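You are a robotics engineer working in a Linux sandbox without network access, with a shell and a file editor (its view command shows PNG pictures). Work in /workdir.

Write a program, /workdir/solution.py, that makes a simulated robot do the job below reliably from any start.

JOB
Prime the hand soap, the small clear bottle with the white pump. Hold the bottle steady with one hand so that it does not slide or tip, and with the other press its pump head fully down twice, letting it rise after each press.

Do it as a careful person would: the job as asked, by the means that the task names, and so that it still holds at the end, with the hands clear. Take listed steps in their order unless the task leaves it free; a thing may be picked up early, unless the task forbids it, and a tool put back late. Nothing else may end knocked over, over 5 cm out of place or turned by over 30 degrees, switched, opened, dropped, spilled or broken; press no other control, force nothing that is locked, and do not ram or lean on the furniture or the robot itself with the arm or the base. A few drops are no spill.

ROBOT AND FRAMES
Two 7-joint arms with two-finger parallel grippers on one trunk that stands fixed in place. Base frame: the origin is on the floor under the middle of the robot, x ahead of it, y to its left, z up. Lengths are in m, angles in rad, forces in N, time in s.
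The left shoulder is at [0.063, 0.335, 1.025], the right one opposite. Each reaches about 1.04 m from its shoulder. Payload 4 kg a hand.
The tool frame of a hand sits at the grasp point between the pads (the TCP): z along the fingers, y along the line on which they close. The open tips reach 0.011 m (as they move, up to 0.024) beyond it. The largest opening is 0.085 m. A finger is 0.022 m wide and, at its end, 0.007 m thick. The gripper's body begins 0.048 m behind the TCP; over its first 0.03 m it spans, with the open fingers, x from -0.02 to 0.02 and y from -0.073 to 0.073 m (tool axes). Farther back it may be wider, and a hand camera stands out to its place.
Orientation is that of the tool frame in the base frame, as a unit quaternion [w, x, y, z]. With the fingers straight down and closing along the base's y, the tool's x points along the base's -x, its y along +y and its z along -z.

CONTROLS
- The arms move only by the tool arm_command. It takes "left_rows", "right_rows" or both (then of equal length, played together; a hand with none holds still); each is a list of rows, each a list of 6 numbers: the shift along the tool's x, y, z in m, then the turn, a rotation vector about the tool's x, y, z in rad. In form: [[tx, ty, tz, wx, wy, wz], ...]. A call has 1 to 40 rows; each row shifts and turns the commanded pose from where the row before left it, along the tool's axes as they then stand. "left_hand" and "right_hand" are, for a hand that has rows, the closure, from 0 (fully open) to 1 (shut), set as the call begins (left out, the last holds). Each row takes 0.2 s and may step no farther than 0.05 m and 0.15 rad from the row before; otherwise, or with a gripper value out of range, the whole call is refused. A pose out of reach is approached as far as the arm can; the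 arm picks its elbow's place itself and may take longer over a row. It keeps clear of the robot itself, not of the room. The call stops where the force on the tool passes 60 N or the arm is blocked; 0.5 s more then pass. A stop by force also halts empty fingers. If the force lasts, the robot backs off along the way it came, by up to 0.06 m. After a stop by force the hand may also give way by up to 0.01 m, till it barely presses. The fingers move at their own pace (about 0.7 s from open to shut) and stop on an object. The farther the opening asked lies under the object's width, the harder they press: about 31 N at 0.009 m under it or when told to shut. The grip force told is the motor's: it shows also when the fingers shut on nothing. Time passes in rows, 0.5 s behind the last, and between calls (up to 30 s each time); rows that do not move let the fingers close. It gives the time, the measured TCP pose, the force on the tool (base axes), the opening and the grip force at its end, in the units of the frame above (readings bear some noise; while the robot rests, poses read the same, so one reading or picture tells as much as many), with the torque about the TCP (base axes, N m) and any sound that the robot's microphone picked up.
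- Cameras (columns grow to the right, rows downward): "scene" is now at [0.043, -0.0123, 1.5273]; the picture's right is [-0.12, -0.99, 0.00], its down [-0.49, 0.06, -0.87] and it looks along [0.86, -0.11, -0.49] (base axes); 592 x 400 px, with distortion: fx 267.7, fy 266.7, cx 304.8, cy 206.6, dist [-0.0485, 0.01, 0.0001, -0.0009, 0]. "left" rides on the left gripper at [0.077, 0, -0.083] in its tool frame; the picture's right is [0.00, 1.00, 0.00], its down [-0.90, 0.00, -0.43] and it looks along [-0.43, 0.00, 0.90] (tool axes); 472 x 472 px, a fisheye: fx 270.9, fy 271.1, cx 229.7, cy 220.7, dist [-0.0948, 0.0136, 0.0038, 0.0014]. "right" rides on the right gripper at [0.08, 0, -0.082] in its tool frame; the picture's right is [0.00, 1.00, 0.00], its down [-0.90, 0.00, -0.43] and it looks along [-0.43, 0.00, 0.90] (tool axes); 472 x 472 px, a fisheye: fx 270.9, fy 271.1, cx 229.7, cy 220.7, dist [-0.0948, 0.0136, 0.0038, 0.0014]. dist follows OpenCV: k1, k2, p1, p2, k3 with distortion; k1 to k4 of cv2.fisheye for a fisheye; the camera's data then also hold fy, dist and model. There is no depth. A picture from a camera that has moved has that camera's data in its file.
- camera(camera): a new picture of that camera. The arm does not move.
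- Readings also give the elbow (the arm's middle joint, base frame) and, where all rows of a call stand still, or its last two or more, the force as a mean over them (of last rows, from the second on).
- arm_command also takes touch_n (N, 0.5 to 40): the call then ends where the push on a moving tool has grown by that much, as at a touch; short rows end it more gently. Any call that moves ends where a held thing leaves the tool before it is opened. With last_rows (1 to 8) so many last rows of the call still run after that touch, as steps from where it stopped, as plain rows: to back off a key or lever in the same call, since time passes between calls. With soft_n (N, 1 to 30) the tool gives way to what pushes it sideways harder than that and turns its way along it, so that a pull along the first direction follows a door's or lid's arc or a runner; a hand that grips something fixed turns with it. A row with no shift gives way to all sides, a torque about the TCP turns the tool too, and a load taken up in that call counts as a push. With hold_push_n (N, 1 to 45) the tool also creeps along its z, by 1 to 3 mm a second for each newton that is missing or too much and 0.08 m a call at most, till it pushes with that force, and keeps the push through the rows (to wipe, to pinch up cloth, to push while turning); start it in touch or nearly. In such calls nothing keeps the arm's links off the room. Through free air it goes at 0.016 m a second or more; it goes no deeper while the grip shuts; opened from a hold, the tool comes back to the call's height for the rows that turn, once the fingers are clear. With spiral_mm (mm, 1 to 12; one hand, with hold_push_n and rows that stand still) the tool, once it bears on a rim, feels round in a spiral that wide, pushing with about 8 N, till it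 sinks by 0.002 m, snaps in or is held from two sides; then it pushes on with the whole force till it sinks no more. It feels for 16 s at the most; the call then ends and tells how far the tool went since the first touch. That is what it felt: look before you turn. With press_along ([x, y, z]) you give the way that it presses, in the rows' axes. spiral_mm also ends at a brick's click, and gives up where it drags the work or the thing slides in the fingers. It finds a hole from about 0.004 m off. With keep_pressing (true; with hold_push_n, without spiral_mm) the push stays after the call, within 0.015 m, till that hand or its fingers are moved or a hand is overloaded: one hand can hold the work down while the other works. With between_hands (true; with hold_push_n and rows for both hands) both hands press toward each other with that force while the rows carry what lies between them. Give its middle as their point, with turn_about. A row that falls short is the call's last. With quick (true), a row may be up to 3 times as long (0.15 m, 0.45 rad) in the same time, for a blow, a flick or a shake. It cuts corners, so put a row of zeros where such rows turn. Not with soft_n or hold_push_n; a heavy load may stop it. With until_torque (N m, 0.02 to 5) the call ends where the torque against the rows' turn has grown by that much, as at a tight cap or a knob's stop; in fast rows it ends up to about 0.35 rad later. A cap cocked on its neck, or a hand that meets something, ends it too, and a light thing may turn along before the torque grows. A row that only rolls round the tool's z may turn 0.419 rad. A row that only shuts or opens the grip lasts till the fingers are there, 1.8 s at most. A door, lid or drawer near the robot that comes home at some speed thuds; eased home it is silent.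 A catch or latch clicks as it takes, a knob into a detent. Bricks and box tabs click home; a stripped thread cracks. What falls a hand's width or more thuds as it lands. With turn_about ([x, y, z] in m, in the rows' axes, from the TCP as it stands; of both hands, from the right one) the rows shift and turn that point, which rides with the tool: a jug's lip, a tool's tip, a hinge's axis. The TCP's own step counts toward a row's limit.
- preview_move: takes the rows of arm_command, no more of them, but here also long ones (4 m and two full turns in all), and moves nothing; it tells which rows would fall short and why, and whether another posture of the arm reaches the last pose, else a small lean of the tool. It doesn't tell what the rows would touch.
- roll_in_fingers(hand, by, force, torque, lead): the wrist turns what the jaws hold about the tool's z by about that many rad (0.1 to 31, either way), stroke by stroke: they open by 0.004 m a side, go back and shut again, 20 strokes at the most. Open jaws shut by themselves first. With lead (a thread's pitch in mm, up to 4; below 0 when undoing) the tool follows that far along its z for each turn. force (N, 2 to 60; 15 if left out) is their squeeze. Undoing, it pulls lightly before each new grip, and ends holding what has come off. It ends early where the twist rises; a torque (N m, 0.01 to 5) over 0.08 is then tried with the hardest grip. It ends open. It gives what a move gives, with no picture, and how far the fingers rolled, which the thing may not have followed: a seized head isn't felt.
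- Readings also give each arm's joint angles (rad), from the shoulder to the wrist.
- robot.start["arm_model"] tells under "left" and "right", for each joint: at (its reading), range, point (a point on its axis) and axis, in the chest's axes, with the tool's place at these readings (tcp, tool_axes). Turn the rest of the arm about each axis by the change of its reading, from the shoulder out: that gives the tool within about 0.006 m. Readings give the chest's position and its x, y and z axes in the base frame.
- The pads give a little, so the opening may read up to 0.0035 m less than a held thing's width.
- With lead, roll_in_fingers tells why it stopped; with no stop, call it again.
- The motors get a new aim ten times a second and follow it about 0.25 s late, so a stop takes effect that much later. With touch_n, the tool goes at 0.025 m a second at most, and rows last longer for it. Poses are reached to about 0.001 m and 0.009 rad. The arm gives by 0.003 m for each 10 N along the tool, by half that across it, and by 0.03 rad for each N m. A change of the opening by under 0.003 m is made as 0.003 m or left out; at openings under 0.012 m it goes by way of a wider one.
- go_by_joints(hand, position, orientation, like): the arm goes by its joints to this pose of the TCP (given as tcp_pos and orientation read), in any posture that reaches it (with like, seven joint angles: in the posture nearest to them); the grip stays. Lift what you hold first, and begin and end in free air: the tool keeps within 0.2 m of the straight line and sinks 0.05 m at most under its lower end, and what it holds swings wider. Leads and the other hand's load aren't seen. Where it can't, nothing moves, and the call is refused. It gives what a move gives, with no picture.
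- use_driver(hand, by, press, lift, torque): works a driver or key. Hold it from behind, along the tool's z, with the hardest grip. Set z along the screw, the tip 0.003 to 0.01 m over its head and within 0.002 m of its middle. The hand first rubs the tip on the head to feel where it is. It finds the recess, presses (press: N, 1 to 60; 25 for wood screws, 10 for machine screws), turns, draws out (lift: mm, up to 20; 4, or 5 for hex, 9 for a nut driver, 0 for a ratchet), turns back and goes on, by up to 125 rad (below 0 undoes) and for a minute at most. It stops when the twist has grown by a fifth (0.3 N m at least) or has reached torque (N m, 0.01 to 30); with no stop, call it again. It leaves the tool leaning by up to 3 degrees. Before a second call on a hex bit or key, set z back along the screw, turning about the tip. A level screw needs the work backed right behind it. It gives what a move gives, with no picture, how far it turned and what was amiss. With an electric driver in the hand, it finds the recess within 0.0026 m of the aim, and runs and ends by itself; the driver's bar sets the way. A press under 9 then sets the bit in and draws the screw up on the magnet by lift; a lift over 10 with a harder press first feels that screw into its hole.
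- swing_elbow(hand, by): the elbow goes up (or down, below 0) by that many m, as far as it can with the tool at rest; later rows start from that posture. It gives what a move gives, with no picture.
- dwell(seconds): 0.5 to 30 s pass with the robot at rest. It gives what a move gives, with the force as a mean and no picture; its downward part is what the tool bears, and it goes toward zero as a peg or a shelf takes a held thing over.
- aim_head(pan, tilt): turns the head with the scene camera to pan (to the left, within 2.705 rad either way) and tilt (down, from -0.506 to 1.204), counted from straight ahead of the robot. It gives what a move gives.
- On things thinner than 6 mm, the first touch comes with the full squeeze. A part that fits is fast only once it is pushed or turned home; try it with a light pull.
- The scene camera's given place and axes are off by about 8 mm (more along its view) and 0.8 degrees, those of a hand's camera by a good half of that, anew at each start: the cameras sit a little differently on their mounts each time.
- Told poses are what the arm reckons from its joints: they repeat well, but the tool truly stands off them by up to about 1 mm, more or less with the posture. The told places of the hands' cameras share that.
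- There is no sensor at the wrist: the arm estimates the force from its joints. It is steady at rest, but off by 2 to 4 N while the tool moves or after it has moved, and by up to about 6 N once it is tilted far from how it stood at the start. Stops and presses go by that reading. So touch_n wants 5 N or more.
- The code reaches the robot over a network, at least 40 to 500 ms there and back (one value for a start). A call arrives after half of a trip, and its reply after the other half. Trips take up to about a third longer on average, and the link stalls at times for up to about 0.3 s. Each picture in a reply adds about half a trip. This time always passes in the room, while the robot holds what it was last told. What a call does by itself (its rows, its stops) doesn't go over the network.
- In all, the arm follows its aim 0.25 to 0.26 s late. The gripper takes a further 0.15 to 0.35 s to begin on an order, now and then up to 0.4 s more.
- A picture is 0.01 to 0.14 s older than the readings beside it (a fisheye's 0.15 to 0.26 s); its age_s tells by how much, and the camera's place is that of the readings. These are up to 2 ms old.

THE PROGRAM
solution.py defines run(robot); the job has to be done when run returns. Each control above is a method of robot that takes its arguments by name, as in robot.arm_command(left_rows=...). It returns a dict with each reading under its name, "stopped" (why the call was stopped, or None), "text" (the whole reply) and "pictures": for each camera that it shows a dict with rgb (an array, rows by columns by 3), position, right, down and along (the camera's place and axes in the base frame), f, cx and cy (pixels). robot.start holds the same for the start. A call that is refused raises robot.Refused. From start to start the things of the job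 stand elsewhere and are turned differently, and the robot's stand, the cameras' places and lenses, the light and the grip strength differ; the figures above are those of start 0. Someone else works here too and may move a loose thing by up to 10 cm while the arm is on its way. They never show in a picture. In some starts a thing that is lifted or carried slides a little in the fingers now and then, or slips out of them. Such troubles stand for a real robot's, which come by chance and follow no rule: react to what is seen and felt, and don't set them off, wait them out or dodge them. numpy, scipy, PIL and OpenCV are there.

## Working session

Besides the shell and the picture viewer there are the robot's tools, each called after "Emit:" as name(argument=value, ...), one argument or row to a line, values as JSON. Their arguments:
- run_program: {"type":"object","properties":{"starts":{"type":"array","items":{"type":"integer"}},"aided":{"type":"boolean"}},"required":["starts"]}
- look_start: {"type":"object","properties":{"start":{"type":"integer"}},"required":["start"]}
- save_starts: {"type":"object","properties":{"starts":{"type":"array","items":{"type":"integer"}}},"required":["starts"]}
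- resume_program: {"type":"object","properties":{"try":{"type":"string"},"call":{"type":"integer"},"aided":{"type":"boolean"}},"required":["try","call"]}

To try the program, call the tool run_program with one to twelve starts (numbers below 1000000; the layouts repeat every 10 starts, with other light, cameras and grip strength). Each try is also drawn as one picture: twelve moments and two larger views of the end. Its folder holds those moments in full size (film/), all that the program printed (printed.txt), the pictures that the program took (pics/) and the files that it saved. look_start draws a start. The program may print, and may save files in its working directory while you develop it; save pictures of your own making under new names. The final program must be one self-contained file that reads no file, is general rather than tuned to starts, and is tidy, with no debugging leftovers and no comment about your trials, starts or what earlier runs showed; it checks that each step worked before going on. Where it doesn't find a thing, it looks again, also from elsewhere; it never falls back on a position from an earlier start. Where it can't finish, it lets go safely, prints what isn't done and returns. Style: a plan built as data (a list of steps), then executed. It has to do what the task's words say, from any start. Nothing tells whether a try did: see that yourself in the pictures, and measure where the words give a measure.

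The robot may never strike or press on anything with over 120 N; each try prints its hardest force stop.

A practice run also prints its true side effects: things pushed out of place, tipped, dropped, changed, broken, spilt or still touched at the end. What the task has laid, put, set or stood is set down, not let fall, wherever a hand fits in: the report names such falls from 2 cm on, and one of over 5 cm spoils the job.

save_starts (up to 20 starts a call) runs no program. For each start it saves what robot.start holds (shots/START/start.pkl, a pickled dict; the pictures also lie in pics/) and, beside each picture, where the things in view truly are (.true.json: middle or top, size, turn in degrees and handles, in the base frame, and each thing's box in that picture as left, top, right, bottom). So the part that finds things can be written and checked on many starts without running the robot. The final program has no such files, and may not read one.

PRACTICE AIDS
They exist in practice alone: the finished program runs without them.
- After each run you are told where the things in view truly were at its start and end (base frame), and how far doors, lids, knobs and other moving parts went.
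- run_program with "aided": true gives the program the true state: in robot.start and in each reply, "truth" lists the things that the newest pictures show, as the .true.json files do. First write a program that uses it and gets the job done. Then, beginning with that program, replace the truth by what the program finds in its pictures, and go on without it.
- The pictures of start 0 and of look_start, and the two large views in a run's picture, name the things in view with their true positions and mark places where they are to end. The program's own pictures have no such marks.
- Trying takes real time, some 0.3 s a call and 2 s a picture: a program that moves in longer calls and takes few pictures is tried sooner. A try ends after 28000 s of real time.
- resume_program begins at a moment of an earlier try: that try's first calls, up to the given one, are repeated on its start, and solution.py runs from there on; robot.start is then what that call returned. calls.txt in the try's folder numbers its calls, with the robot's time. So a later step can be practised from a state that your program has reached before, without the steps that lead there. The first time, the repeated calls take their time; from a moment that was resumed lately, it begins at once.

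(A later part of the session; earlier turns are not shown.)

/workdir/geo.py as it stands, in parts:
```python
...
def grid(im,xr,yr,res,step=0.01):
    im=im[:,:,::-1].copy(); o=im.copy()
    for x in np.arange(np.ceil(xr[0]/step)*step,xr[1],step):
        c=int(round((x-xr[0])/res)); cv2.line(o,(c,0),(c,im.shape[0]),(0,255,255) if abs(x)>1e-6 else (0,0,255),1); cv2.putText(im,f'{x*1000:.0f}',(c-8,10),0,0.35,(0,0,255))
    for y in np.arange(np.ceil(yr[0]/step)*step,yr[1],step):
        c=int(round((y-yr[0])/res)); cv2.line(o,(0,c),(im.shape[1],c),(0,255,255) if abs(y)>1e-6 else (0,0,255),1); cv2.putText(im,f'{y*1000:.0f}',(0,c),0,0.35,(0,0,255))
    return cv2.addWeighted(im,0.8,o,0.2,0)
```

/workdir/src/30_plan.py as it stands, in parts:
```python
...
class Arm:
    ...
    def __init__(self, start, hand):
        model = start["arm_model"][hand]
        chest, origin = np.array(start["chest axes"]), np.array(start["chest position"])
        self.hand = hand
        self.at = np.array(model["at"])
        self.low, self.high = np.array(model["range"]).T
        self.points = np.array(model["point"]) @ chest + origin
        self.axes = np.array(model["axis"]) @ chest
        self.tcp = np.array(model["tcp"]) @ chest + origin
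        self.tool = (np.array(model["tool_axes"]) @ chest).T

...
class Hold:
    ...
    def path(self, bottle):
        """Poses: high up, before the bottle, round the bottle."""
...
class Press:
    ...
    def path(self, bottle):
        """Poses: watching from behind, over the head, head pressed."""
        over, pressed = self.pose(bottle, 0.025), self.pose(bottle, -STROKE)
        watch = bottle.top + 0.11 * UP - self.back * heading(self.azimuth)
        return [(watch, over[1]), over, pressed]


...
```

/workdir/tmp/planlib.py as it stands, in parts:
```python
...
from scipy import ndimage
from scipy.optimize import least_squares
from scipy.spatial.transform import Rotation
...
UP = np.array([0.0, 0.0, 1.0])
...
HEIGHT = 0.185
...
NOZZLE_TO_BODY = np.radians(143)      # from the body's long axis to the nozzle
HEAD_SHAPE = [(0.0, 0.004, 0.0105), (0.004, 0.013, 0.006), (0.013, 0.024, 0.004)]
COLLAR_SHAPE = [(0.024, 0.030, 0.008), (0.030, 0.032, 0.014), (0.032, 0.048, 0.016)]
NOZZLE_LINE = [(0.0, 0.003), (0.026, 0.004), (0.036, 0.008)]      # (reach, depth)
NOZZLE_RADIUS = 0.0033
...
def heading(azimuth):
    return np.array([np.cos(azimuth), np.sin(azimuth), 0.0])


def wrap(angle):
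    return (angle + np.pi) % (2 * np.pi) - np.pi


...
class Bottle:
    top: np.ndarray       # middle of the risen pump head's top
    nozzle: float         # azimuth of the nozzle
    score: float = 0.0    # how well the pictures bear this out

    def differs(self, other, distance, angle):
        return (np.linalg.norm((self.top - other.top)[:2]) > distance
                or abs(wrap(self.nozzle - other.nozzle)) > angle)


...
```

```bash
cd /workdir; cat > src/20_vision.py <<'EOF'
# ---------------------------------------------------------------- cameras

class View:
    """One picture. Its camera's told place is corrected by a shift and turn in the camera's axes."""

    def __init__(self, camera, picture):
        self.camera, self.picture = camera, picture
        told = np.column_stack([picture["right"], picture["down"], picture["along"]])
        self.told = np.array(picture["position"]), Rotation.from_matrix(told).as_matrix()
        self.whiteness = np.log(picture["rgb"].min(2).astype(np.float32) + 20)
        self.correct(np.zeros(6))

    def correct(self, error):
        self.origin = self.told[0] + self.told[1] @ error[:3]
        self.axes = self.told[1] @ Rotation.from_rotvec(error[3:]).as_matrix()

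    def project(self, points):
        x, y, z = np.moveaxis((points - self.origin) @ self.axes, -1, 0)
        k = self.picture["dist"]
        if self.picture["model"] == "fisheye":
            radius = np.hypot(x, y) + 1e-9
            angle = np.minimum(np.arctan2(radius, z), 1.5)
            scale = angle * np.polyval([k[3], k[2], k[1], k[0], 1.0], angle ** 2) / radius
            u, v = x * scale, y * scale
        else:
            x, y = x / np.maximum(z, 1e-3), y / np.maximum(z, 1e-3)
            square = x * x + y * y
            scale = np.polyval([k[4], k[1], k[0], 1.0], np.minimum(square, 3.0))
            u = x * scale + 2 * k[2] * x * y + k[3] * (square + 2 * x * x)
            v = y * scale + 2 * k[3] * x * y + k[2] * (square + 2 * y * y)
        return self.picture["f"] * u + self.picture["cx"], self.picture["fy"] * v + self.picture["cy"]

    def sample(self, points):
        """Whiteness at a 2-D array of points; black outside the picture."""
        u, v = self.project(points)
        return cv2.remap(self.whiteness, u.astype(np.float32), v.astype(np.float32), cv2.INTER_LINEAR,
                         borderValue=float(np.log(20)))

    def facing(self, points):
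        """At these points: the line of sight, and the level and upward directions across it."""
        sight = points - self.origin
        sight /= np.linalg.norm(sight, axis=-1, keepdims=True)
        level = np.cross(sight, UP)
        level /= np.linalg.norm(level, axis=-1, keepdims=True) + 1e-9
        return sight, level, np.cross(level, sight)


def level_grid(x_range, y_range, height, spacing):
    xs, ys = np.meshgrid(np.arange(*x_range, spacing), np.arange(*y_range, spacing), indexing="ij")
    return np.dstack([xs, ys, np.full(xs.shape, height)])


def grain(view, grid):
    """The worktop's fine pattern as this view shows it, laid flat."""
    flat = view.sample(grid)
    return cv2.GaussianBlur(flat, (0, 0), 1.0) - cv2.GaussianBlur(flat, (0, 0), 5.0)


def grain_matches(first, second, grid, half=16, search=20):
    """Pairs of grid places at which two flat pictures show the same piece of pattern."""
    reach, spacing, pairs = half + search, grid[1, 0, 0] - grid[0, 0, 0], []
    for i, j in itertools.product(*(range(reach, size - reach, 2 * half) for size in first.shape)):
        piece = first[i - half:i + half + 1, j - half:j + half + 1]
        if piece.std() < 0.02:
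            continue
        fit = cv2.matchTemplate(second[i - reach:i + reach + 1, j - reach:j + reach + 1], piece, cv2.TM_CCOEFF_NORMED)
        _, best, _, (column, row) = cv2.minMaxLoc(fit)
        if best < 0.65 or not (0 < row < 2 * search and 0 < column < 2 * search):
            continue
        around = fit[row - 1:row + 2, column - 1:column + 2]
        slope = np.array([around[2, 1] - around[0, 1], around[1, 2] - around[1, 0]]) / 2
        twist = (around[0, 0] + around[2, 2] - around[0, 2] - around[2, 0]) / 4
        bend = np.array([[around[0, 1] + around[2, 1] - 2 * best, twist],
                         [twist, around[1, 0] + around[1, 2] - 2 * best]])
        if np.linalg.eigvalsh(bend).max() < -0.04:      # a true peak, not a ridge along an edge
            shift = np.array([row, column]) - search - np.linalg.solve(bend, slope)
            pairs.append((grid[i, j], grid[i, j] + np.append(shift * spacing, 0.0)))
    return np.array(pairs).reshape(-1, 2, 3)


class Calibration:
    """Finds the worktop's height and how each camera sits on its mount, from views of the worktop."""
    CAMERAS = ("left", "right", "scene")
    AREA = (0.35, 1.1), (-0.3, 0.55)
    MOUNT_SPREAD = [0.004, 0.004, 0.006, 0.007, 0.007, 0.007]
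    POSE_SPREAD = [0.0005] * 3 + [0.0012] * 3

    def __init__(self, views):
        grids = [level_grid(*self.AREA, height, 0.0015) for height in np.arange(0.79, 1.04, 0.03)]
        self.grid = max(grids, key=lambda grid: sum(
            len(grain_matches(grain(a, grid), grain(b, grid), grid)) for a, b in itertools.combinations(views, 2)))
        self.worktop = self.grid[0, 0, 2]
        self.views, self.grains, self.matches = [], [], []
        self.mounts = {camera: np.zeros(6) for camera in self.CAMERAS}

    def add(self, views):
        for view in views:
            flat = grain(view, self.grid)
            self.matches += [(i, len(self.views), grain_matches(earlier, flat, self.grid))
                             for i, earlier in enumerate(self.grains)]
            self.views.append(view)
            self.grains.append(flat)
        self.solve()

    def effect(self, index, points):
        """How the unknowns (height, 6 a mount, 6 a view) move the places where this view's rays land."""
        origin, axes = self.views[index].told
        rays = points - origin
        slant = rays[:, :2] / rays[:, 2:]
        moves = np.concatenate([np.broadcast_to(axes.T, (len(rays), 3, 3)), np.cross(axes.T, rays[:, None])], 1)
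        landing = (moves[..., :2] - moves[..., 2:] * slant[:, None]).transpose(0, 2, 1)
        effect = np.zeros((len(rays), 2, 1 + 6 * (len(self.CAMERAS) + len(self.views))))
        effect[..., 0] = slant
        for block in (self.CAMERAS.index(self.views[index].camera), len(self.CAMERAS) + index):
            effect[..., 1 + 6 * block:7 + 6 * block] = landing
        return effect

    def solve(self):
        design = np.concatenate([self.effect(a, pairs[:, 0]) - self.effect(b, pairs[:, 1])
                                 for a, b, pairs in self.matches])
        apart = np.concatenate([pairs[:, 1, :2] - pairs[:, 0, :2] for _, _, pairs in self.matches])
        spread = np.concatenate([[0.02], self.MOUNT_SPREAD * 2, np.multiply(self.MOUNT_SPREAD, 2),
                                 self.POSE_SPREAD * len(self.views)])
        unknowns = np.zeros(len(spread))
        for tolerance in np.geomspace(0.03, 0.0007, 14):
            miss = np.linalg.norm(design @ unknowns - apart, axis=1)
            weight = np.repeat(1 / (tolerance ** 2 + miss ** 2) * tolerance, 2)
            rows = design.reshape(-1, len(spread)) * weight[:, None]
            unknowns = np.linalg.solve(rows.T @ rows + np.diag(spread ** -2.0), rows.T @ (apart.ravel() * weight))
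        self.support = int((miss < 0.002).sum())
        self.worktop = self.grid[0, 0, 2] + unknowns[0]
        self.mounts = dict(zip(self.CAMERAS, unknowns[1:].reshape(-1, 6)))
        for view in self.views:
            view.correct(self.mounts[view.camera])


# ---------------------------------------------------------------- the pump in the pictures

def pump_candidates(views, worktop, count):
    """The places where the views best agree on a small white head above a white collar."""
    tops = level_grid((0.35, 1.05), (-0.4, 0.4), worktop + HEIGHT, 0.003)
    total = np.zeros(tops.shape[:2])
    for view in views:
        sight, level, upward = view.facing(tops)
        steep = np.abs(sight[..., 2:])
        inside, contrast = [], []
        for depth, radius, half_height, angles in ((0.002, 0.0105, 0.002, (0, 45, 90, 135, 180)),
                                                   (0.039, 0.016, 0.008, (0, -45, -90, -135, 180))):
            tall = radius * steep + half_height * np.sqrt(1 - steep ** 2)
            for angle in np.radians(angles):
                rim = radius * np.cos(angle) * level + tall * np.sin(angle) * upward
                beyond = 0.006 * (np.cos(angle) * level + np.sin(angle) * upward)
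                inside.append(view.sample(tops - depth * UP + 0.55 * rim))
                contrast.append(inside[-1] - view.sample(tops - depth * UP + rim + beyond))
        total += np.tanh(np.array(contrast) / 0.3).mean(0) - np.minimum(1.5 * np.std(inside, 0), 0.6)
    total = ndimage.gaussian_filter(total, 0.7)
    peaks = np.argwhere(total == ndimage.maximum_filter(total, 9))
    return [tops[tuple(peak)] for peak in sorted(peaks, key=lambda peak: -total[tuple(peak)])[:count]]


class Outline:
    """The edges that one view shows round a place, for comparing with the pump's outline."""
    CIRCLE = np.array([heading(angle) for angle in np.linspace(0, 2 * np.pi, 24, endpoint=False)])
    SPAN = 0.06

    def __init__(self, view, top, blur):
        self.view, self.centre = view, top - 0.022 * UP
        self.sight, self.level, self.upward = view.facing(self.centre)
        self.distance = np.linalg.norm(self.centre - view.origin)
        blur = max(blur, 0.7 * self.distance / view.picture["f"])
        self.pixel = blur / 1.3
        self.middle = int(self.SPAN / self.pixel)
        steps = np.arange(-self.middle, self.middle + 1) * self.pixel
        slopes = self.slopes(view.sample(self.centre + steps[:, None, None] * self.upward + steps[:, None] * self.level))
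        self.edges = slopes / (np.hypot(*slopes) + 0.5)

    @staticmethod
    def slopes(image):
        smooth = cv2.GaussianBlur(image, (0, 0), 1.2)
        return np.array([cv2.Sobel(smooth, cv2.CV_32F, 1, 0), cv2.Sobel(smooth, cv2.CV_32F, 0, 1)])

    def solids(self, bottle, sunk):
        """Point sets whose convex hulls make up the pump, with its head that far down."""
        head = bottle.top - sunk * UP
        for top, shape in ((head, HEAD_SHAPE), (bottle.top, COLLAR_SHAPE)):
            for upper, lower, radius in shape:
                yield np.vstack([top - depth * UP + radius * self.CIRCLE for depth in (upper, lower)])
        out, across = heading(bottle.nozzle), heading(bottle.nozzle + np.pi / 2)
        ring = NOZZLE_RADIUS * self.CIRCLE[::2, :2] @ [across, UP]
        rings = [head + reach * out - depth * UP + ring for reach, depth in NOZZLE_LINE]
        yield from map(np.vstack, zip(rings, rings[1:]))

    def score(self, bottle, sunk=0.0):
        """Near 1 where the picture darkens outward all along the outline, near 0 where it is unrelated."""
        size, fine = 2 * self.middle + 1, 3
        mask = np.zeros((size * fine, size * fine), np.uint8)
        for points in self.solids(bottle, sunk):
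            rays = points - self.view.origin
            flat = rays @ np.column_stack([self.level, self.upward]) * self.distance / (rays @ self.sight)[:, None]
            corners = ((flat / self.pixel + self.middle + 0.5) * fine - 0.5) * 16
            cv2.fillConvexPoly(mask, cv2.convexHull(np.round(corners).astype(np.int32)), 255, shift=4)
        slopes = self.slopes(cv2.resize(mask, (size, size), interpolation=cv2.INTER_AREA).astype(np.float32))
        return float((slopes * self.edges).sum() / (np.hypot(*slopes).sum() + 1.0))


def fit_pump(views, guess, blur):
    """The pump's place and its nozzle's azimuth near a guess."""
    outlines = [Outline(view, guess.top, blur) for view in views]

    def score(bottle):
        return np.mean([outline.score(bottle) for outline in outlines])

    nozzle = max(np.arange(0, 2 * np.pi, np.pi / 24), key=lambda angle: score(Bottle(guess.top, angle)))

    def moved(by):
        return Bottle(guess.top + 2 * blur * by[:3], nozzle + 0.1 * by[3])

    best = minimize(lambda by: -score(moved(by)), np.zeros(4), method="Nelder-Mead",
                    options=dict(initial_simplex=np.eye(5, 4) - 0.2, xatol=0.05, fatol=1e-3, maxfev=200))
    bottle = moved(best.x)
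    bottle.scores = [outline.score(bottle) for outline in outlines]
    return bottle


def find_bottle(views, worktop):
    """The bottle as these views show it, or None."""
    rough = [fit_pump(views, Bottle(top, 0.0), 0.002) for top in pump_candidates(views, worktop, 4)]
    bottle = fit_pump(views, max(rough, key=lambda bottle: sum(bottle.scores)), 0.0007)
    return bottle, rough


def head_sunk(view, bottle):
    """How far the pump's head stands below its top, as this view shows it."""
    outline = Outline(view, bottle.top, 0.0007)
    return max(np.arange(-0.003, 0.0135, 0.0005), key=lambda sunk: outline.score(bottle, sunk))


EOF
sed -i 's/from scipy.optimize import least_squares/from scipy.optimize import minimize/; s/    score: float = 0.0    # how well the pictures bear this out/    scores: tuple = ()    # how well each picture bears this out/' src/10_head.py
cat > mk.sh <<'EOF'
cat src/10_head.py src/20_vision.py src/30_plan.py > tmp/planlib.py
EOF
sh mk.sh; cat > tvis.py <<'EOF'
import os; os.environ['OMP_NUM_THREADS']='1'; os.environ['OPENBLAS_NUM_THREADS']='1'
import sys,pickle,time,glob; sys.path.insert(0,'tmp')
from planlib import *
from multiprocessing import Pool
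cv2.setNumThreads(1)
np.set_printoptions(precision=1,suppress=True,linewidth=200)
def one(f):
    sh=pickle.load(open(f,'rb')); out=[]
    def views(tag): return [View(c,p) for t,c,p,_ in sh if t==tag]
    def truth(tag):
        b=[x for x in [s for s in sh if s[0]==tag][0][3] if x['name']=='hand soap bottle'][0]
        return np.array(b['centre'])+[0,0,.105],np.radians(b['yaw'])
    t=time.time(); v=views('survey'); cal=Calibration(v); h0=cal.worktop; cal.add(views('start')+v); out.append(f'{f} h0 {h0:.2f} {time.time()-t:.1f}s')
    for tag in ('survey','high','before','round','held'):
        if tag!='survey': v=views(tag)
        t=time.time()
        if tag=='high': cal.add(v)
        elif tag=='before': cal.add(v[:1]); v[1].correct(cal.mounts[v[1].camera])
        else:
            for w in v: w.correct(cal.mounts[w.camera])
        b,rough=find_bottle(v,cal.worktop); p,y=truth(tag)
        out.append(f'  {tag:7s} n {cal.support} h {cal.worktop:.4f} err {(b.top-p)*1000} yaw {np.degrees(wrap(b.nozzle-NOZZLE_TO_BODY-y)):.1f} sc {np.array(b.scores)*100} rough {np.array([np.mean(r.scores) for r in rough])*100} {time.time()-t:.1f}s')
    s=[]
    for tag in ('held','down','up'):
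        w=views(tag)[0]; w.correct(cal.mounts[w.camera]); s.append(head_sunk(w,b)*1000)
    out[0]+=f' sunk {np.array(s)} mounts {cal.mounts["left"]*1000} {cal.mounts["right"]*1000}'
    return '\n'.join(out)
if __name__=='__main__':
    with Pool(2) as p:
        for o in p.map(one,sorted(glob.glob('runs/004_*/shots.pkl'))): print(o)
EOF
python3 tvis.py
```

```text
runs/004_start0/shots.pkl h0 0.91 1.7s sunk [ 0.5 10.5  0.5] mounts [-3.5 -4.2  5.7 -0.4  1.2 -0.6] [-2.2  9.1 -3.9  4.2 -4.   0.2]
  survey  n 1078 h 0.9077 err [ 1.5  0.8 -2.4] yaw 1.8 sc [50.2 66.4 68.2] rough [63.2 17.1 17.7 17.7] 0.6s
  high    n 1755 h 0.9071 err [ 1.7  0.5 -2.3] yaw -0.0 sc [62.6 59.4] rough [65.8 19.9 28.7 27.6] 0.8s
  before  n 2028 h 0.9072 err [ 1.9  0.7 -3.2] yaw 0.5 sc [43.5 58.9] rough [56.7 24.  21.4 26.1] 0.8s
  round   n 2028 h 0.9072 err [ 1.9  0.4 -3.6] yaw 1.0 sc [40.6 60.3] rough [56.8 25.7 17.6 16.4] 0.6s
  held    n 2028 h 0.9072 err [ 1.9  0.6 -3.6] yaw 1.2 sc [40.7 61.3] rough [57.4 25.2 17.2 16.5] 0.5s
runs/004_start1/shots.pkl h0 0.91 1.6s sunk [ 0.5 11.   0.5] mounts [ 0.1  3.9  3.9  3.  -9.1 -3.3] [ 4.1 -3.5 -4.  -4.8  3.3 -0.2]
  survey  n 1047 h 0.9078 err [ 1.5 -0.5 -2.7] yaw -0.6 sc [58.8 67.9 62.1] rough [66.6 17.7 16.1 30.6] 0.7s
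  high    n 1723 h 0.9080 err [ 1.6 -0.6 -1.9] yaw 0.7 sc [66.9 57.9] rough [71.6 25.9 21.7 20.7] 0.8s
  before  n 2177 h 0.9085 err [ 1.2 -0.8 -0.7] yaw 2.7 sc [47.2 58.1] rough [62.  17.6 21.1 22. ] 0.7s
  round   n 2177 h 0.9085 err [ 1.3 -0.6 -2.2] yaw 2.3 sc [39.4 59. ] rough [57.7 27.2 22.6 28.9] 0.6s
  held    n 2177 h 0.9085 err [ 1.4 -0.6 -2.1] yaw 2.3 sc [39.4 59.1] rough [57.7 26.6 29.9 22.6] 0.6s
runs/004_start2/shots.pkl h0 0.91 1.7s sunk [ 0.  11.5  0. ] mounts [-1.5  1.3 -6.1 -1.9 -0.5 -2.6] [ 4.1  0.4 -7.1 -4.6 -8.6  4.6]
  survey  n 902 h 0.9110 err [-1.7  0.9  0.1] yaw -0.8 sc [47.6 65.3 66.9] rough [62.3 18.6 15.8 18.7] 0.7s
  high    n 1362 h 0.9116 err [-1.1  0.4  1.4] yaw -0.0 sc [66.7 48.2] rough [65.1 25.4 26.  13.4] 0.8s
  before  n 1620 h 0.9113 err [-0.8 -0.2  0.2] yaw -0.0 sc [58.8 48.6] rough [61.7 20.4 15.8 17.8] 0.7s
  round   n 1620 h 0.9113 err [-0.7 -0.  -0.1] yaw -66.2 sc [46.  46.9] rough [54.9 24.9 37.2 21.7] 0.5s
  held    n 1620 h 0.9113 err [-1.1  0.1  0.4] yaw -0.1 sc [41.2 55.5] rough [56.4 24.6 33.8 21.3] 0.5s
runs/004_start3/shots.pkl h0 0.91 1.6s sunk [10.  11.5 10. ] mounts [-2.5  1.4 -3.5 -1.1 -3.3 -1.1] [-0.   1.6 15.5  2.4  4.9 -0.6]
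  survey  n 960 h 0.9125 err [-1.1  0.6  2.1] yaw -0.6 sc [59.  62.1 68.4] rough [65.3 18.2 15.3 22.6] 0.7s
  high    n 1616 h 0.9104 err [0.  0.4 0.5] yaw -0.4 sc [64.5 56.4] rough [67.3 22.9 24.  18.4] 0.8s
  before  n 1878 h 0.9100 err [ 0.   0.8 -0.6] yaw 0.8 sc [52.8 57.5] rough [63.4 24.6 30.5 21.8] 0.8s
  round   n 1878 h 0.9100 err [ 0.1  0.8 -1.7] yaw 2.3 sc [41.  56.7] rough [59.4 29.4 23.7 21.8] 0.6s
  held    n 1878 h 0.9100 err [ 0.   1.1 -1.8] yaw 1.7 sc [41.3 58.7] rough [60.4 29.7 23.7 20.9] 0.5s
runs/004_start4/shots.pkl h0 0.91 1.6s sunk [-0.5  9.  -0.5] mounts [-4.6 -0.3  7.4 -1.4  9.3  5.2] [-1.8  5.4  1.  -6.2  6.2  8.5]
  survey  n 1014 h 0.9094 err [ 1.7 -0.9 -0.3] yaw -0.9 sc [47.8 64.5 57.2] rough [57.2 12.7 15.7 15.2] 0.6s
  high    n 1207 h 0.9084 err [ 2.6 -3.4 -2.6] yaw -0.8 sc [62.7 45.2] rough [61.3 23.9 26.8 22.9] 0.8s
  before  n 1347 h 0.9085 err [ 1.5 -2.5 -1.4] yaw -0.7 sc [26.8 47.8] rough [46.  26.  20.8 23.6] 0.7s
  round   n 1347 h 0.9085 err [ 1.6 -2.8 -1.2] yaw -1.3 sc [32.4 48.2] rough [49.1 17.7 24.1 20.9] 0.6s
  held    n 1347 h 0.9085 err [ 1.6 -1.7 -1.3] yaw 0.1 sc [37.7 47.4] rough [50.7 18.4 23.8 11. ] 0.6s
runs/004_start5/shots.pkl h0 0.91 1.5s sunk [ 0.  10.5  0.5] mounts [ 0.  -1.3  2.8 -9.8  4.  -6.4] [-4.  -3.5  9.3 -3.9  7.6  5.3]
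  survey  n 1146 h 0.9140 err [-2.8 -0.   3.3] yaw 0.6 sc [48.3 66.1 68.3] rough [62.5 17.4 16.  17.8] 0.6s
  high    n 1859 h 0.9109 err [-1.3 -0.6  0.1] yaw 1.0 sc [66.8 54.6] rough [67.  24.8 20.5 24.2] 0.8s
  before  n 2358 h 0.9107 err [-0.8 -1.  -0.6] yaw 1.2 sc [51.5 53.5] rough [58.2 20.2 21.2 16. ] 0.7s
  round   n 2358 h 0.9107 err [-0.6 -1.3 -0.9] yaw 1.3 sc [45.6 54.5] rough [55.2 21.7 20.  27.9] 0.6s
  held    n 2358 h 0.9107 err [-1.  -0.3 -0.8] yaw 1.2 sc [43.9 55.5] rough [56.4 21.4 20.  27.9] 0.5s
runs/004_start6/shots.pkl h0 0.91 1.7s sunk [5.5 9.5 5.5] mounts [ 2.3 -4.7 -4.3 -7.8 -7.4  3.6] [ 2.8 -0.8  0.7  2.7  4.6 -2.1]
  survey  n 1034 h 0.9089 err [ 2.   0.  -1.5] yaw -0.3 sc [35.1 46.8 49.6] rough [45.3 17.8 21.9 20.6] 0.6s
  high    n 1341 h 0.9083 err [ 1.8  0.4 -2.3] yaw -1.0 sc [59.9 40.2] rough [57.9 21.1 24.3 23.1] 0.8s
  before  n 1514 h 0.9087 err [ 0.6  0.6 -1.4] yaw 1.2 sc [28.5 42.3] rough [44.3 23.5 19.5 19.9] 0.7s
  round   n 1514 h 0.9087 err [ 1.3 -0.  -2. ] yaw -1.8 sc [29.5 51.1] rough [47.7 29.4 26.2 29.5] 0.5s
  held    n 1514 h 0.9087 err [ 1.1 -0.3 -2.1] yaw -1.9 sc [28.6 53.6] rough [48.2 26.5 29.9 29.6] 0.5s
runs/004_start8/shots.pkl h0 0.91 1.6s sunk [ 0.  10.5  0. ] mounts [ 0.3 -2.5 -0.8 -1.1  3.5  5.5] [ 3.6  2.1 -7.1  3.7  5.2  1.8]
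  survey  n 1119 h 0.9092 err [-0.6 -0.1 -0.2] yaw -0.4 sc [40.8 58.8 64.2] rough [57.2 21.6 17.1 20.1] 0.6s
  high    n 1662 h 0.9105 err [-0.5 -0.2 -0.4] yaw 0.1 sc [54.7 62.6] rough [66.3 29.4 26.4 24. ] 0.8s
  before  n 1826 h 0.9102 err [-0.4 -0.3 -0.5] yaw 0.1 sc [47.4 62.7] rough [62.3 22.  17.3 30.2] 0.7s
  round   n 1826 h 0.9102 err [-0.5 -0.3 -1. ] yaw 0.2 sc [35.2 62.3] rough [57.3 16.1 17.  16. ] 0.5s
  held    n 1826 h 0.9102 err [-0.5 -0.2 -1. ] yaw -0.0 sc [35.3 62.9] rough [57.6 17.3 17.1 15.5] 0.5s
runs/004_start9/shots.pkl h0 0.88 1.5s sunk [ 8.5 10.5  9. ] mounts [-0.1  0.5  3.9  1.   7.5  2.2] [ 1.3  2.6 -7.   4.9 -8.   4. ]
  survey  n 1031 h 0.9102 err [-1.4 -0.2 -2.3] yaw 1.3 sc [63.1 59.4 62. ] rough [63.2 16.3 16.2 16.4] 0.7s
  high    n 1518 h 0.9110 err [-1.4 -0.2 -0.8] yaw -0.5 sc [60.9 60.9] rough [68.1 26.2 26.  27.6] 0.9s
  before  n 1653 h 0.9106 err [-1.2  0.1 -1.5] yaw -0.3 sc [43.6 60.9] rough [59.2 30.3 19.6 17.9] 0.7s
  round   n 1653 h 0.9106 err [-1.3  0.3 -1.4] yaw -0.3 sc [31.  60.4] rough [52.8 19.4 18.4 23.9] 0.5s
  held    n 1653 h 0.9106 err [-1.6 -0.  -1.5] yaw -1.0 sc [31.1 61.6] rough [53.7 19.4 18.1 28.3] 0.6s
```

```bash
cd /workdir; cat > tov.py <<'EOF'
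import sys,pickle,time,glob; sys.path.insert(0,'tmp')
from planlib import *
def overlay(view,b,sunk=0.,size=300):
    o=Outline(view,b.top,0.0007); px=2*0.055/size; st=(np.arange(size)-size/2)*px
    u,v=view.project(o.centre-st[:,None,None]*o.upward+st[:,None]*o.level)
    im=cv2.remap(view.picture['rgb'][:,:,::-1].copy(),u.astype(np.float32),v.astype(np.float32),cv2.INTER_CUBIC)
    m=np.zeros((size,size),np.uint8)
    for pts in o.solids(b,sunk):
        r=pts-view.origin; f=r@np.column_stack([o.level,-o.upward])*o.distance/(r@o.sight)[:,None]
        cv2.fillConvexPoly(m,cv2.convexHull(np.round((f/px+size/2)*16).astype(np.int32)),255,shift=4)
    for c in cv2.findContours(m,cv2.RETR_LIST,cv2.CHAIN_APPROX_NONE)[0]:
        for p in c[::3,0]: im[p[1],p[0]]=(0,0,255)
    return im
if __name__=='__main__':
  rows=[]
  for n in (2,3,6,9):
    sh=pickle.load(open(f'runs/004_start{n}/shots.pkl','rb'))
    def views(tag): return [View(c,p) for t,c,p,_ in sh if t==tag]
    cal=Calibration(views('survey')); h=views('high'); cal.add(views('start')+views('survey')+h+views('before')[:1])
    V=views('before')[:1]+views('round')+views('down')+views('up')
    for w in V: w.correct(cal.mounts[w.camera])
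    b,_=find_bottle(h,cal.worktop)
    rows.append(np.hstack([overlay(w,b,0.0105*(i==4)) for i,w in enumerate(h[:1]+V)]))
  cv2.imwrite('tmp/a.png',np.vstack(rows))
EOF
python3 tov.py
```

```text
(no output)
```

View /workdir/tmp/a.png

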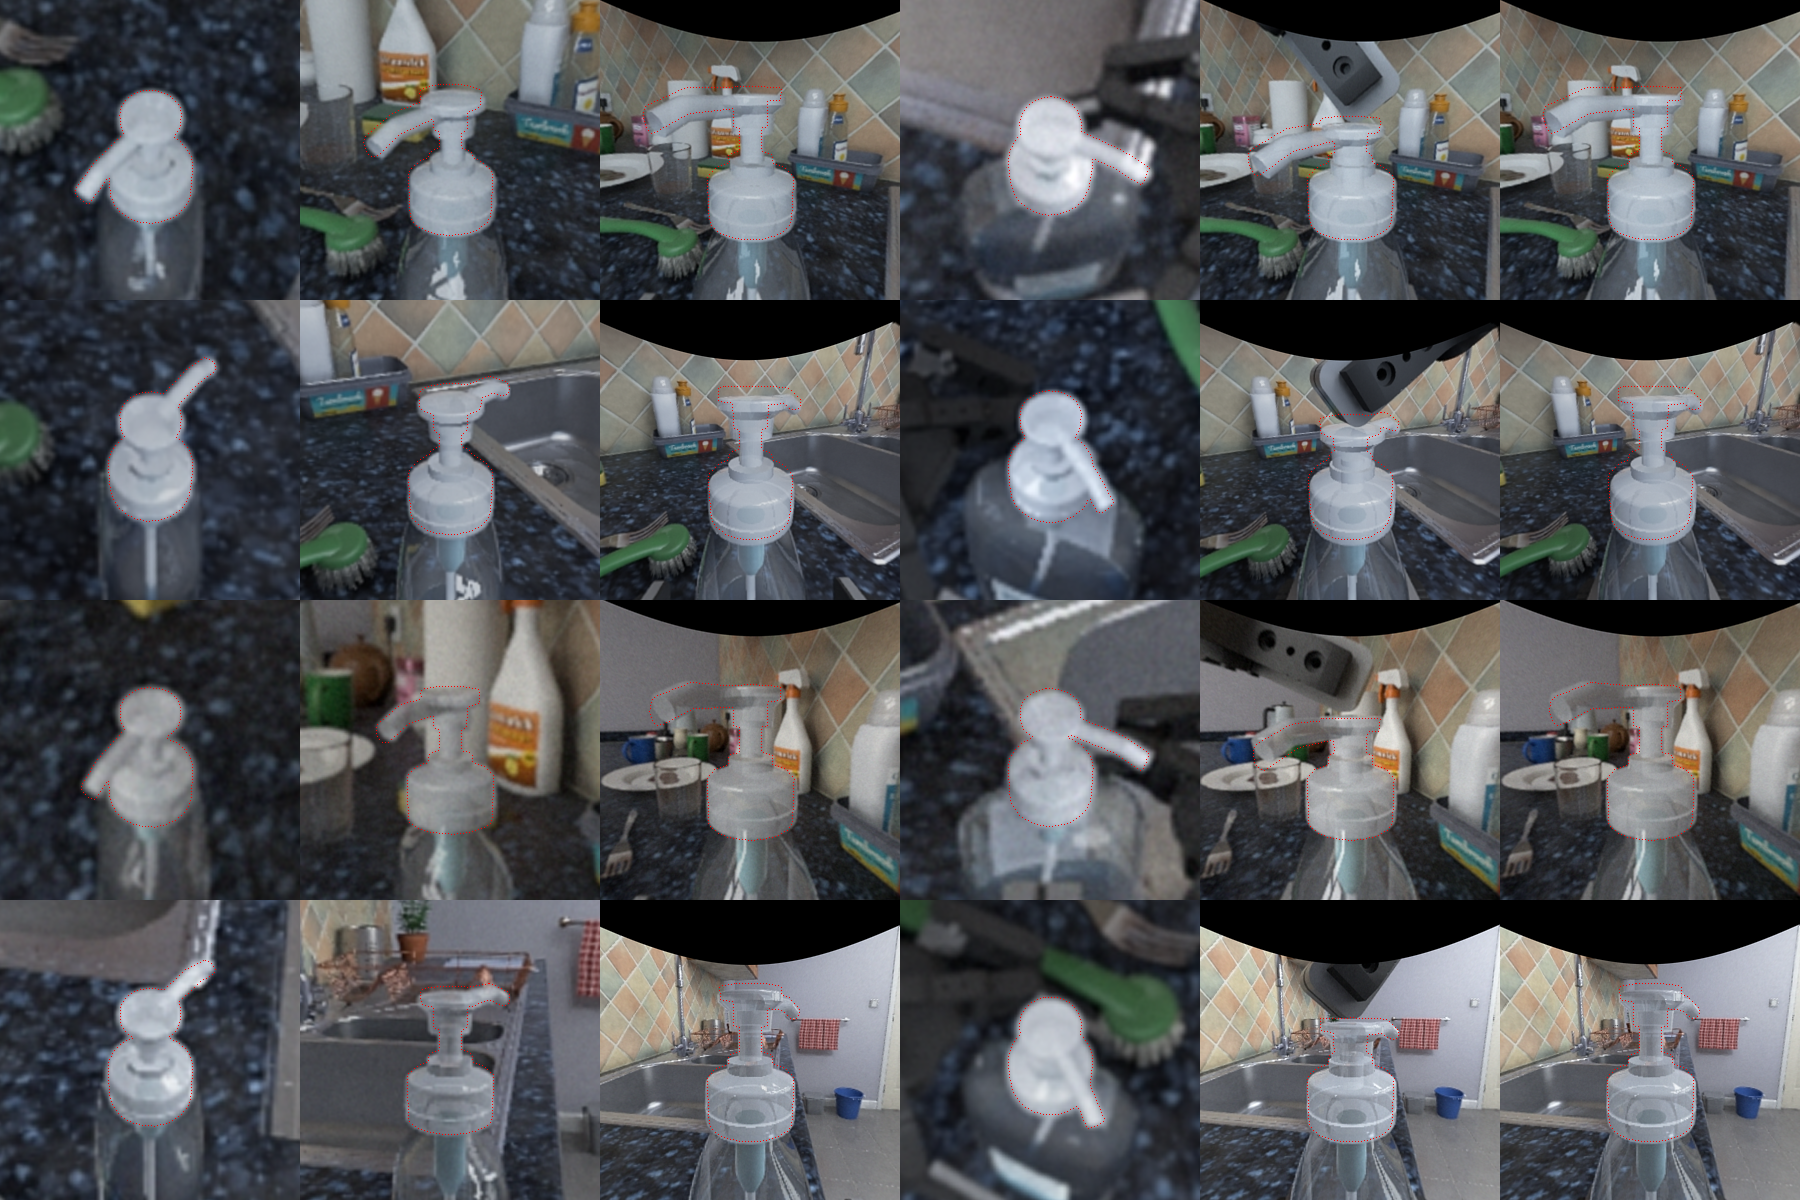

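```bash
cd /workdir; python3 - <<'EOF'
s=open('src/10_head.py').read()
s=s.replace("[(0.024, 0.030, 0.008), (0.030, 0.032, 0.014), (0.032, 0.048, 0.016)]","[(0.024, 0.029, 0.008), (0.029, 0.031, 0.014), (0.031, 0.046, 0.016)]")
open('src/10_head.py','w').write(s)
s=open('src/20_vision.py').read()
a=s.index('class Outline')
s=s[:a]+'''class Outline:
    """What one view shows round a place, for comparing with the pump's outline."""
    CIRCLE = np.array([heading(angle) for angle in np.linspace(0, 2 * np.pi, 24, endpoint=False)])
    SPAN = 0.06

    def __init__(self, view, top, blur):
        self.view, self.centre = view, top - 0.022 * UP
        self.sight, self.level, self.upward = view.facing(self.centre)
        self.distance = np.linalg.norm(self.centre - view.origin)
        self.pixel = max(blur, 0.7 * self.distance / view.picture["f"]) / 1.3
        self.middle = int(self.SPAN / self.pixel)
        steps = np.arange(-self.middle, self.middle + 1) * self.pixel
        self.image = view.sample(self.centre + steps[:, None, None] * self.upward + steps[:, None] * self.level)
        slopes = self.slopes(self.image)
        self.edges = slopes / (np.hypot(*slopes) + 0.5)

    @staticmethod
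    def slopes(image):
        smooth = cv2.GaussianBlur(image, (0, 0), 1.2)
        return np.array([cv2.Sobel(smooth, cv2.CV_32F, 1, 0), cv2.Sobel(smooth, cv2.CV_32F, 0, 1)])

    def solids(self, bottle, shape):
        """Point sets whose convex hulls make up the nozzle and these round parts."""
        for upper, lower, radius in shape:
            yield np.vstack([bottle.top - depth * UP + radius * self.CIRCLE for depth in (upper, lower)])
        out, across = heading(bottle.nozzle), heading(bottle.nozzle + np.pi / 2)
        ring = NOZZLE_RADIUS * self.CIRCLE[::2, :2] @ [across, UP]
        rings = [bottle.top + reach * out - depth * UP + ring for reach, depth in NOZZLE_LINE]
        yield from map(np.vstack, zip(rings, rings[1:]))

    def silhouette(self, bottle, shape):
        size, fine = 2 * self.middle + 1, 3
        mask = np.zeros((size * fine, size * fine), np.uint8)
        for points in self.solids(bottle, shape):
            rays = points - self.view.origin
            flat = rays @ np.column_stack([self.level, self.upward]) * self.distance / (rays @ self.sight)[:, None]
            corners = ((flat / self.pixel + self.middle + 0.5) * fine - 0.5) * 16
            cv2.fillConvexPoly(mask, cv2.convexHull(np.round(corners).astype(np.int32)), 255, shift=4)
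        return cv2.resize(mask, (size, size), interpolation=cv2.INTER_AREA).astype(np.float32)

    def score(self, bottle):
        """High where the picture darkens outward all along the outline, near 0 where it is unrelated."""
        slopes = self.slopes(self.silhouette(bottle, HEAD_SHAPE + COLLAR_SHAPE))
        return float((slopes * self.edges).sum() / (np.hypot(*slopes).sum() + 1.0))


def fit_pump(views, guess, blur, any_nozzle=False):
    """The pump's place and its nozzle's azimuth near a guess."""
    outlines = [Outline(view, guess.top, blur) for view in views]

    def score(bottle):
        return np.mean([outline.score(bottle) for outline in outlines])

    def moved(by):
        return Bottle(guess.top + 2 * blur * by[:3], guess.nozzle + 0.1 * by[3])

    if any_nozzle:
        guess = max((Bottle(guess.top, angle) for angle in np.arange(0, 2 * np.pi, np.pi / 24)), key=score)
    best = minimize(lambda by: -score(moved(by)), np.zeros(4), method="Nelder-Mead",
                    options=dict(initial_simplex=np.eye(5, 4) - 0.2, xatol=0.05, fatol=1e-3, maxfev=200))
    bottle = moved(best.x)
    bottle.scores = [outline.score(bottle) for outline in outlines]
    return bottle


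def find_bottle(views, worktop):
    """The best fit of the pump anywhere on the worktop, from views that look down on it."""
    rough = [fit_pump(views, Bottle(top, 0.0), ROUGH, any_nozzle=True) for top in pump_candidates(views, worktop, 4)]
    best = max(rough, key=lambda bottle: sum(bottle.scores))
    return fit_pump(views, fit_pump(views, best, ROUGH, any_nozzle=True), FINE)


def head_likeness(before, now, bottle):
    """How alike two pictures from one place show the spot where the risen head belongs; 1 at most."""
    first, second = (Outline(view, bottle.top, FINE) for view in (before, now))
    head = cv2.dilate(first.silhouette(bottle, HEAD_SHAPE), np.ones((5, 5))) > 127
    shifts = itertools.product(range(-4, 5), repeat=2)
    return max(np.corrcoef(first.edges[:, head].ravel(), np.roll(second.edges, shift, (1, 2))[:, head].ravel())[0, 1]
               for shift in shifts)


'''
s=s.replace('''the pump in the pictures

''','''the pump in the pictures

ROUGH, FINE = 0.002, 0.0007     # blur of the outlines for searching and for measuring


''')
open('src/20_vision.py','w').write(s)
EOF
sh mk.sh; cat > tvis.py <<'EOF'
import os; os.environ['OMP_NUM_THREADS']='1'; os.environ['OPENBLAS_NUM_THREADS']='1'
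import sys,pickle,time,glob; sys.path.insert(0,'tmp')
from planlib import *
from multiprocessing import Pool
cv2.setNumThreads(1)
np.set_printoptions(precision=1,suppress=True,linewidth=200)
def one(f):
    sh=pickle.load(open(f,'rb')); out=[]; rng=np.random.default_rng(0)
    def views(tag): return [View(c,p) for t,c,p,_ in sh if t==tag]
    def truth(tag):
        b=[x for x in [s for s in sh if s[0]==tag][0][3] if x['name']=='hand soap bottle'][0]
        return np.array(b['centre'])+[0,0,.105],np.radians(b['yaw'])
    v=views('survey'); cal=Calibration(v); cal.add(views('start')+v); out.append(f[9:15])
    for tag in ('survey','high','before','round'):
        if tag!='survey': v=views(tag)
        if tag=='high': cal.add(v)
        elif tag=='before': cal.add(v[:1]); v[1].correct(cal.mounts[v[1].camera])
        else:
            for w in v: w.correct(cal.mounts[w.camera])
        b=find_bottle(v,cal.worktop) if tag in('survey','high') else fit_pump(v,fit_pump(v,b,ROUGH),FINE)
        p,y=truth(tag)
        false=[fit_pump(v,fit_pump(v,Bottle(t,0),ROUGH,True),FINE) for t in pump_candidates(v,cal.worktop,5) if np.linalg.norm(t-b.top)>0.02]
        fs=max(false,key=lambda b:sum(b.scores))
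        out.append(f' | {tag[0]} {(b.top-p)*1000} {np.degrees(wrap(b.nozzle-NOZZLE_TO_BODY-y)):.0f} {(np.array(b.scores)*100).astype(int)} f{(np.array(fs.scores)*100).astype(int)}')
    W=[views(t)[0] for t in ('held','down','up')]
    for w in W: w.correct(cal.mounts[w.camera])
    out.append(' like %.2f %.2f'%(head_likeness(W[0],W[1],b),head_likeness(W[0],W[2],b)))
    return ''.join(out)
if __name__=='__main__':
    with Pool(2) as p:
        for o in p.map(one,sorted(glob.glob('runs/004_*/shots.pkl'))): print(o)
EOF
python3 tvis.py
```

```text
start0 | s [ 1.3  1.  -2.8] 2 [49 66 68] f[26 11 19] | h [ 1.7  0.5 -2.8] 1 [62 60] f[22 25] | b [ 1.6  0.7 -3.9] 2 [42 59] f[18 27] | r [ 1.4  0.5 -4.4] 3 [40 60] f[25 18] like 0.22 0.99
start1 | s [ 1.5 -0.3 -3.2] -1 [58 67 62] f[29 34 34] | h [ 1.6 -0.7 -2.3] 1 [66 57] f[20 25] | b [ 1.  -1.3 -1.2] 4 [43 57] f[13 22] | r [ 0.8 -1.3 -2.6] 2 [40 57] f[17 26] like 0.21 1.00
start2 | s [-2.   1.  -0.3] -1 [47 65 67] f[24 12 24] | h [-1.2  0.3  1.1] -0 [66 47] f[26  9] | b [-1.3 -0.4 -0.2] -1 [58 47] f[25 13] | r [-1.2 -0.2 -0.9] 1 [40 50] f[19 27] like 0.19 0.99
start3 | s [-1.4  0.4  1.6] 1 [59 62 69] f[25 14 28] | h [ 0.   0.5 -0.3] 0 [64 57] f[14 26] | b [-0.3  0.9 -1.7] 2 [53 56] f[20 19] | r [-0.3  0.9 -2.3] 4 [42 56] f[28 18] like 0.09 0.99
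start4 | s [ 1.1 -0.7 -0.9] -1 [49 63 58] f[20 11 13] | h [ 2.4 -3.4 -2.9] -1 [61 44] f[13 20] | b [ 1.1 -2.4 -2.3] -1 [25 48] f[22 13] | r [ 1.  -2.7 -1.7] -1 [30 48] f[22 14] like 0.14 0.99
start5 | s [-2.8 -0.1  2.7] 1 [48 65 68] f[ 6 19 26] | h [-1.5 -0.6 -0.2] 1 [66 53] f[24 16] | b [-1.1 -1.2 -1. ] 2 [52 52] f[12 20] | r [-1.1 -1.8 -1.4] 2 [46 53] f[22 17] like 0.13 0.98
start6 | s [ 1.5  0.1 -1.9] 1 [35 47 50] f[ 1 28 31] | h [ 1.8  0.3 -2.7] -1 [59 41] f[26 17] | b [ 0.1  0.3 -2.2] 2 [24 44] f[22 14] | r [ 1.2 -0.5 -3. ] -2 [28 52] f[13 27] like 0.22 0.99
start8 | s [-0.8 -0.3 -0.5] 0 [41 59 64] f[26 14 19] | h [-0.6  0.  -0.6] 1 [54 61] f[17 31] | b [-0.6 -0.2 -1.1] 1 [44 61] f[19 24] | r [-0.6  0.2 -1.5] 1 [33 60] f[10 26] like 0.24 0.99
start9 | s [-1.5 -0.3 -2.7] 2 [64 59 63] f[ 7 15 27] | h [-1.5  0.1 -0.7] -0 [60 60] f[27 16] | b [-1.2  0.3 -2.1] 0 [43 59] f[21 22] | r [-1.5  0.8 -2.3] 1 [30 58] f[ 4 34] like 0.16 0.99
```

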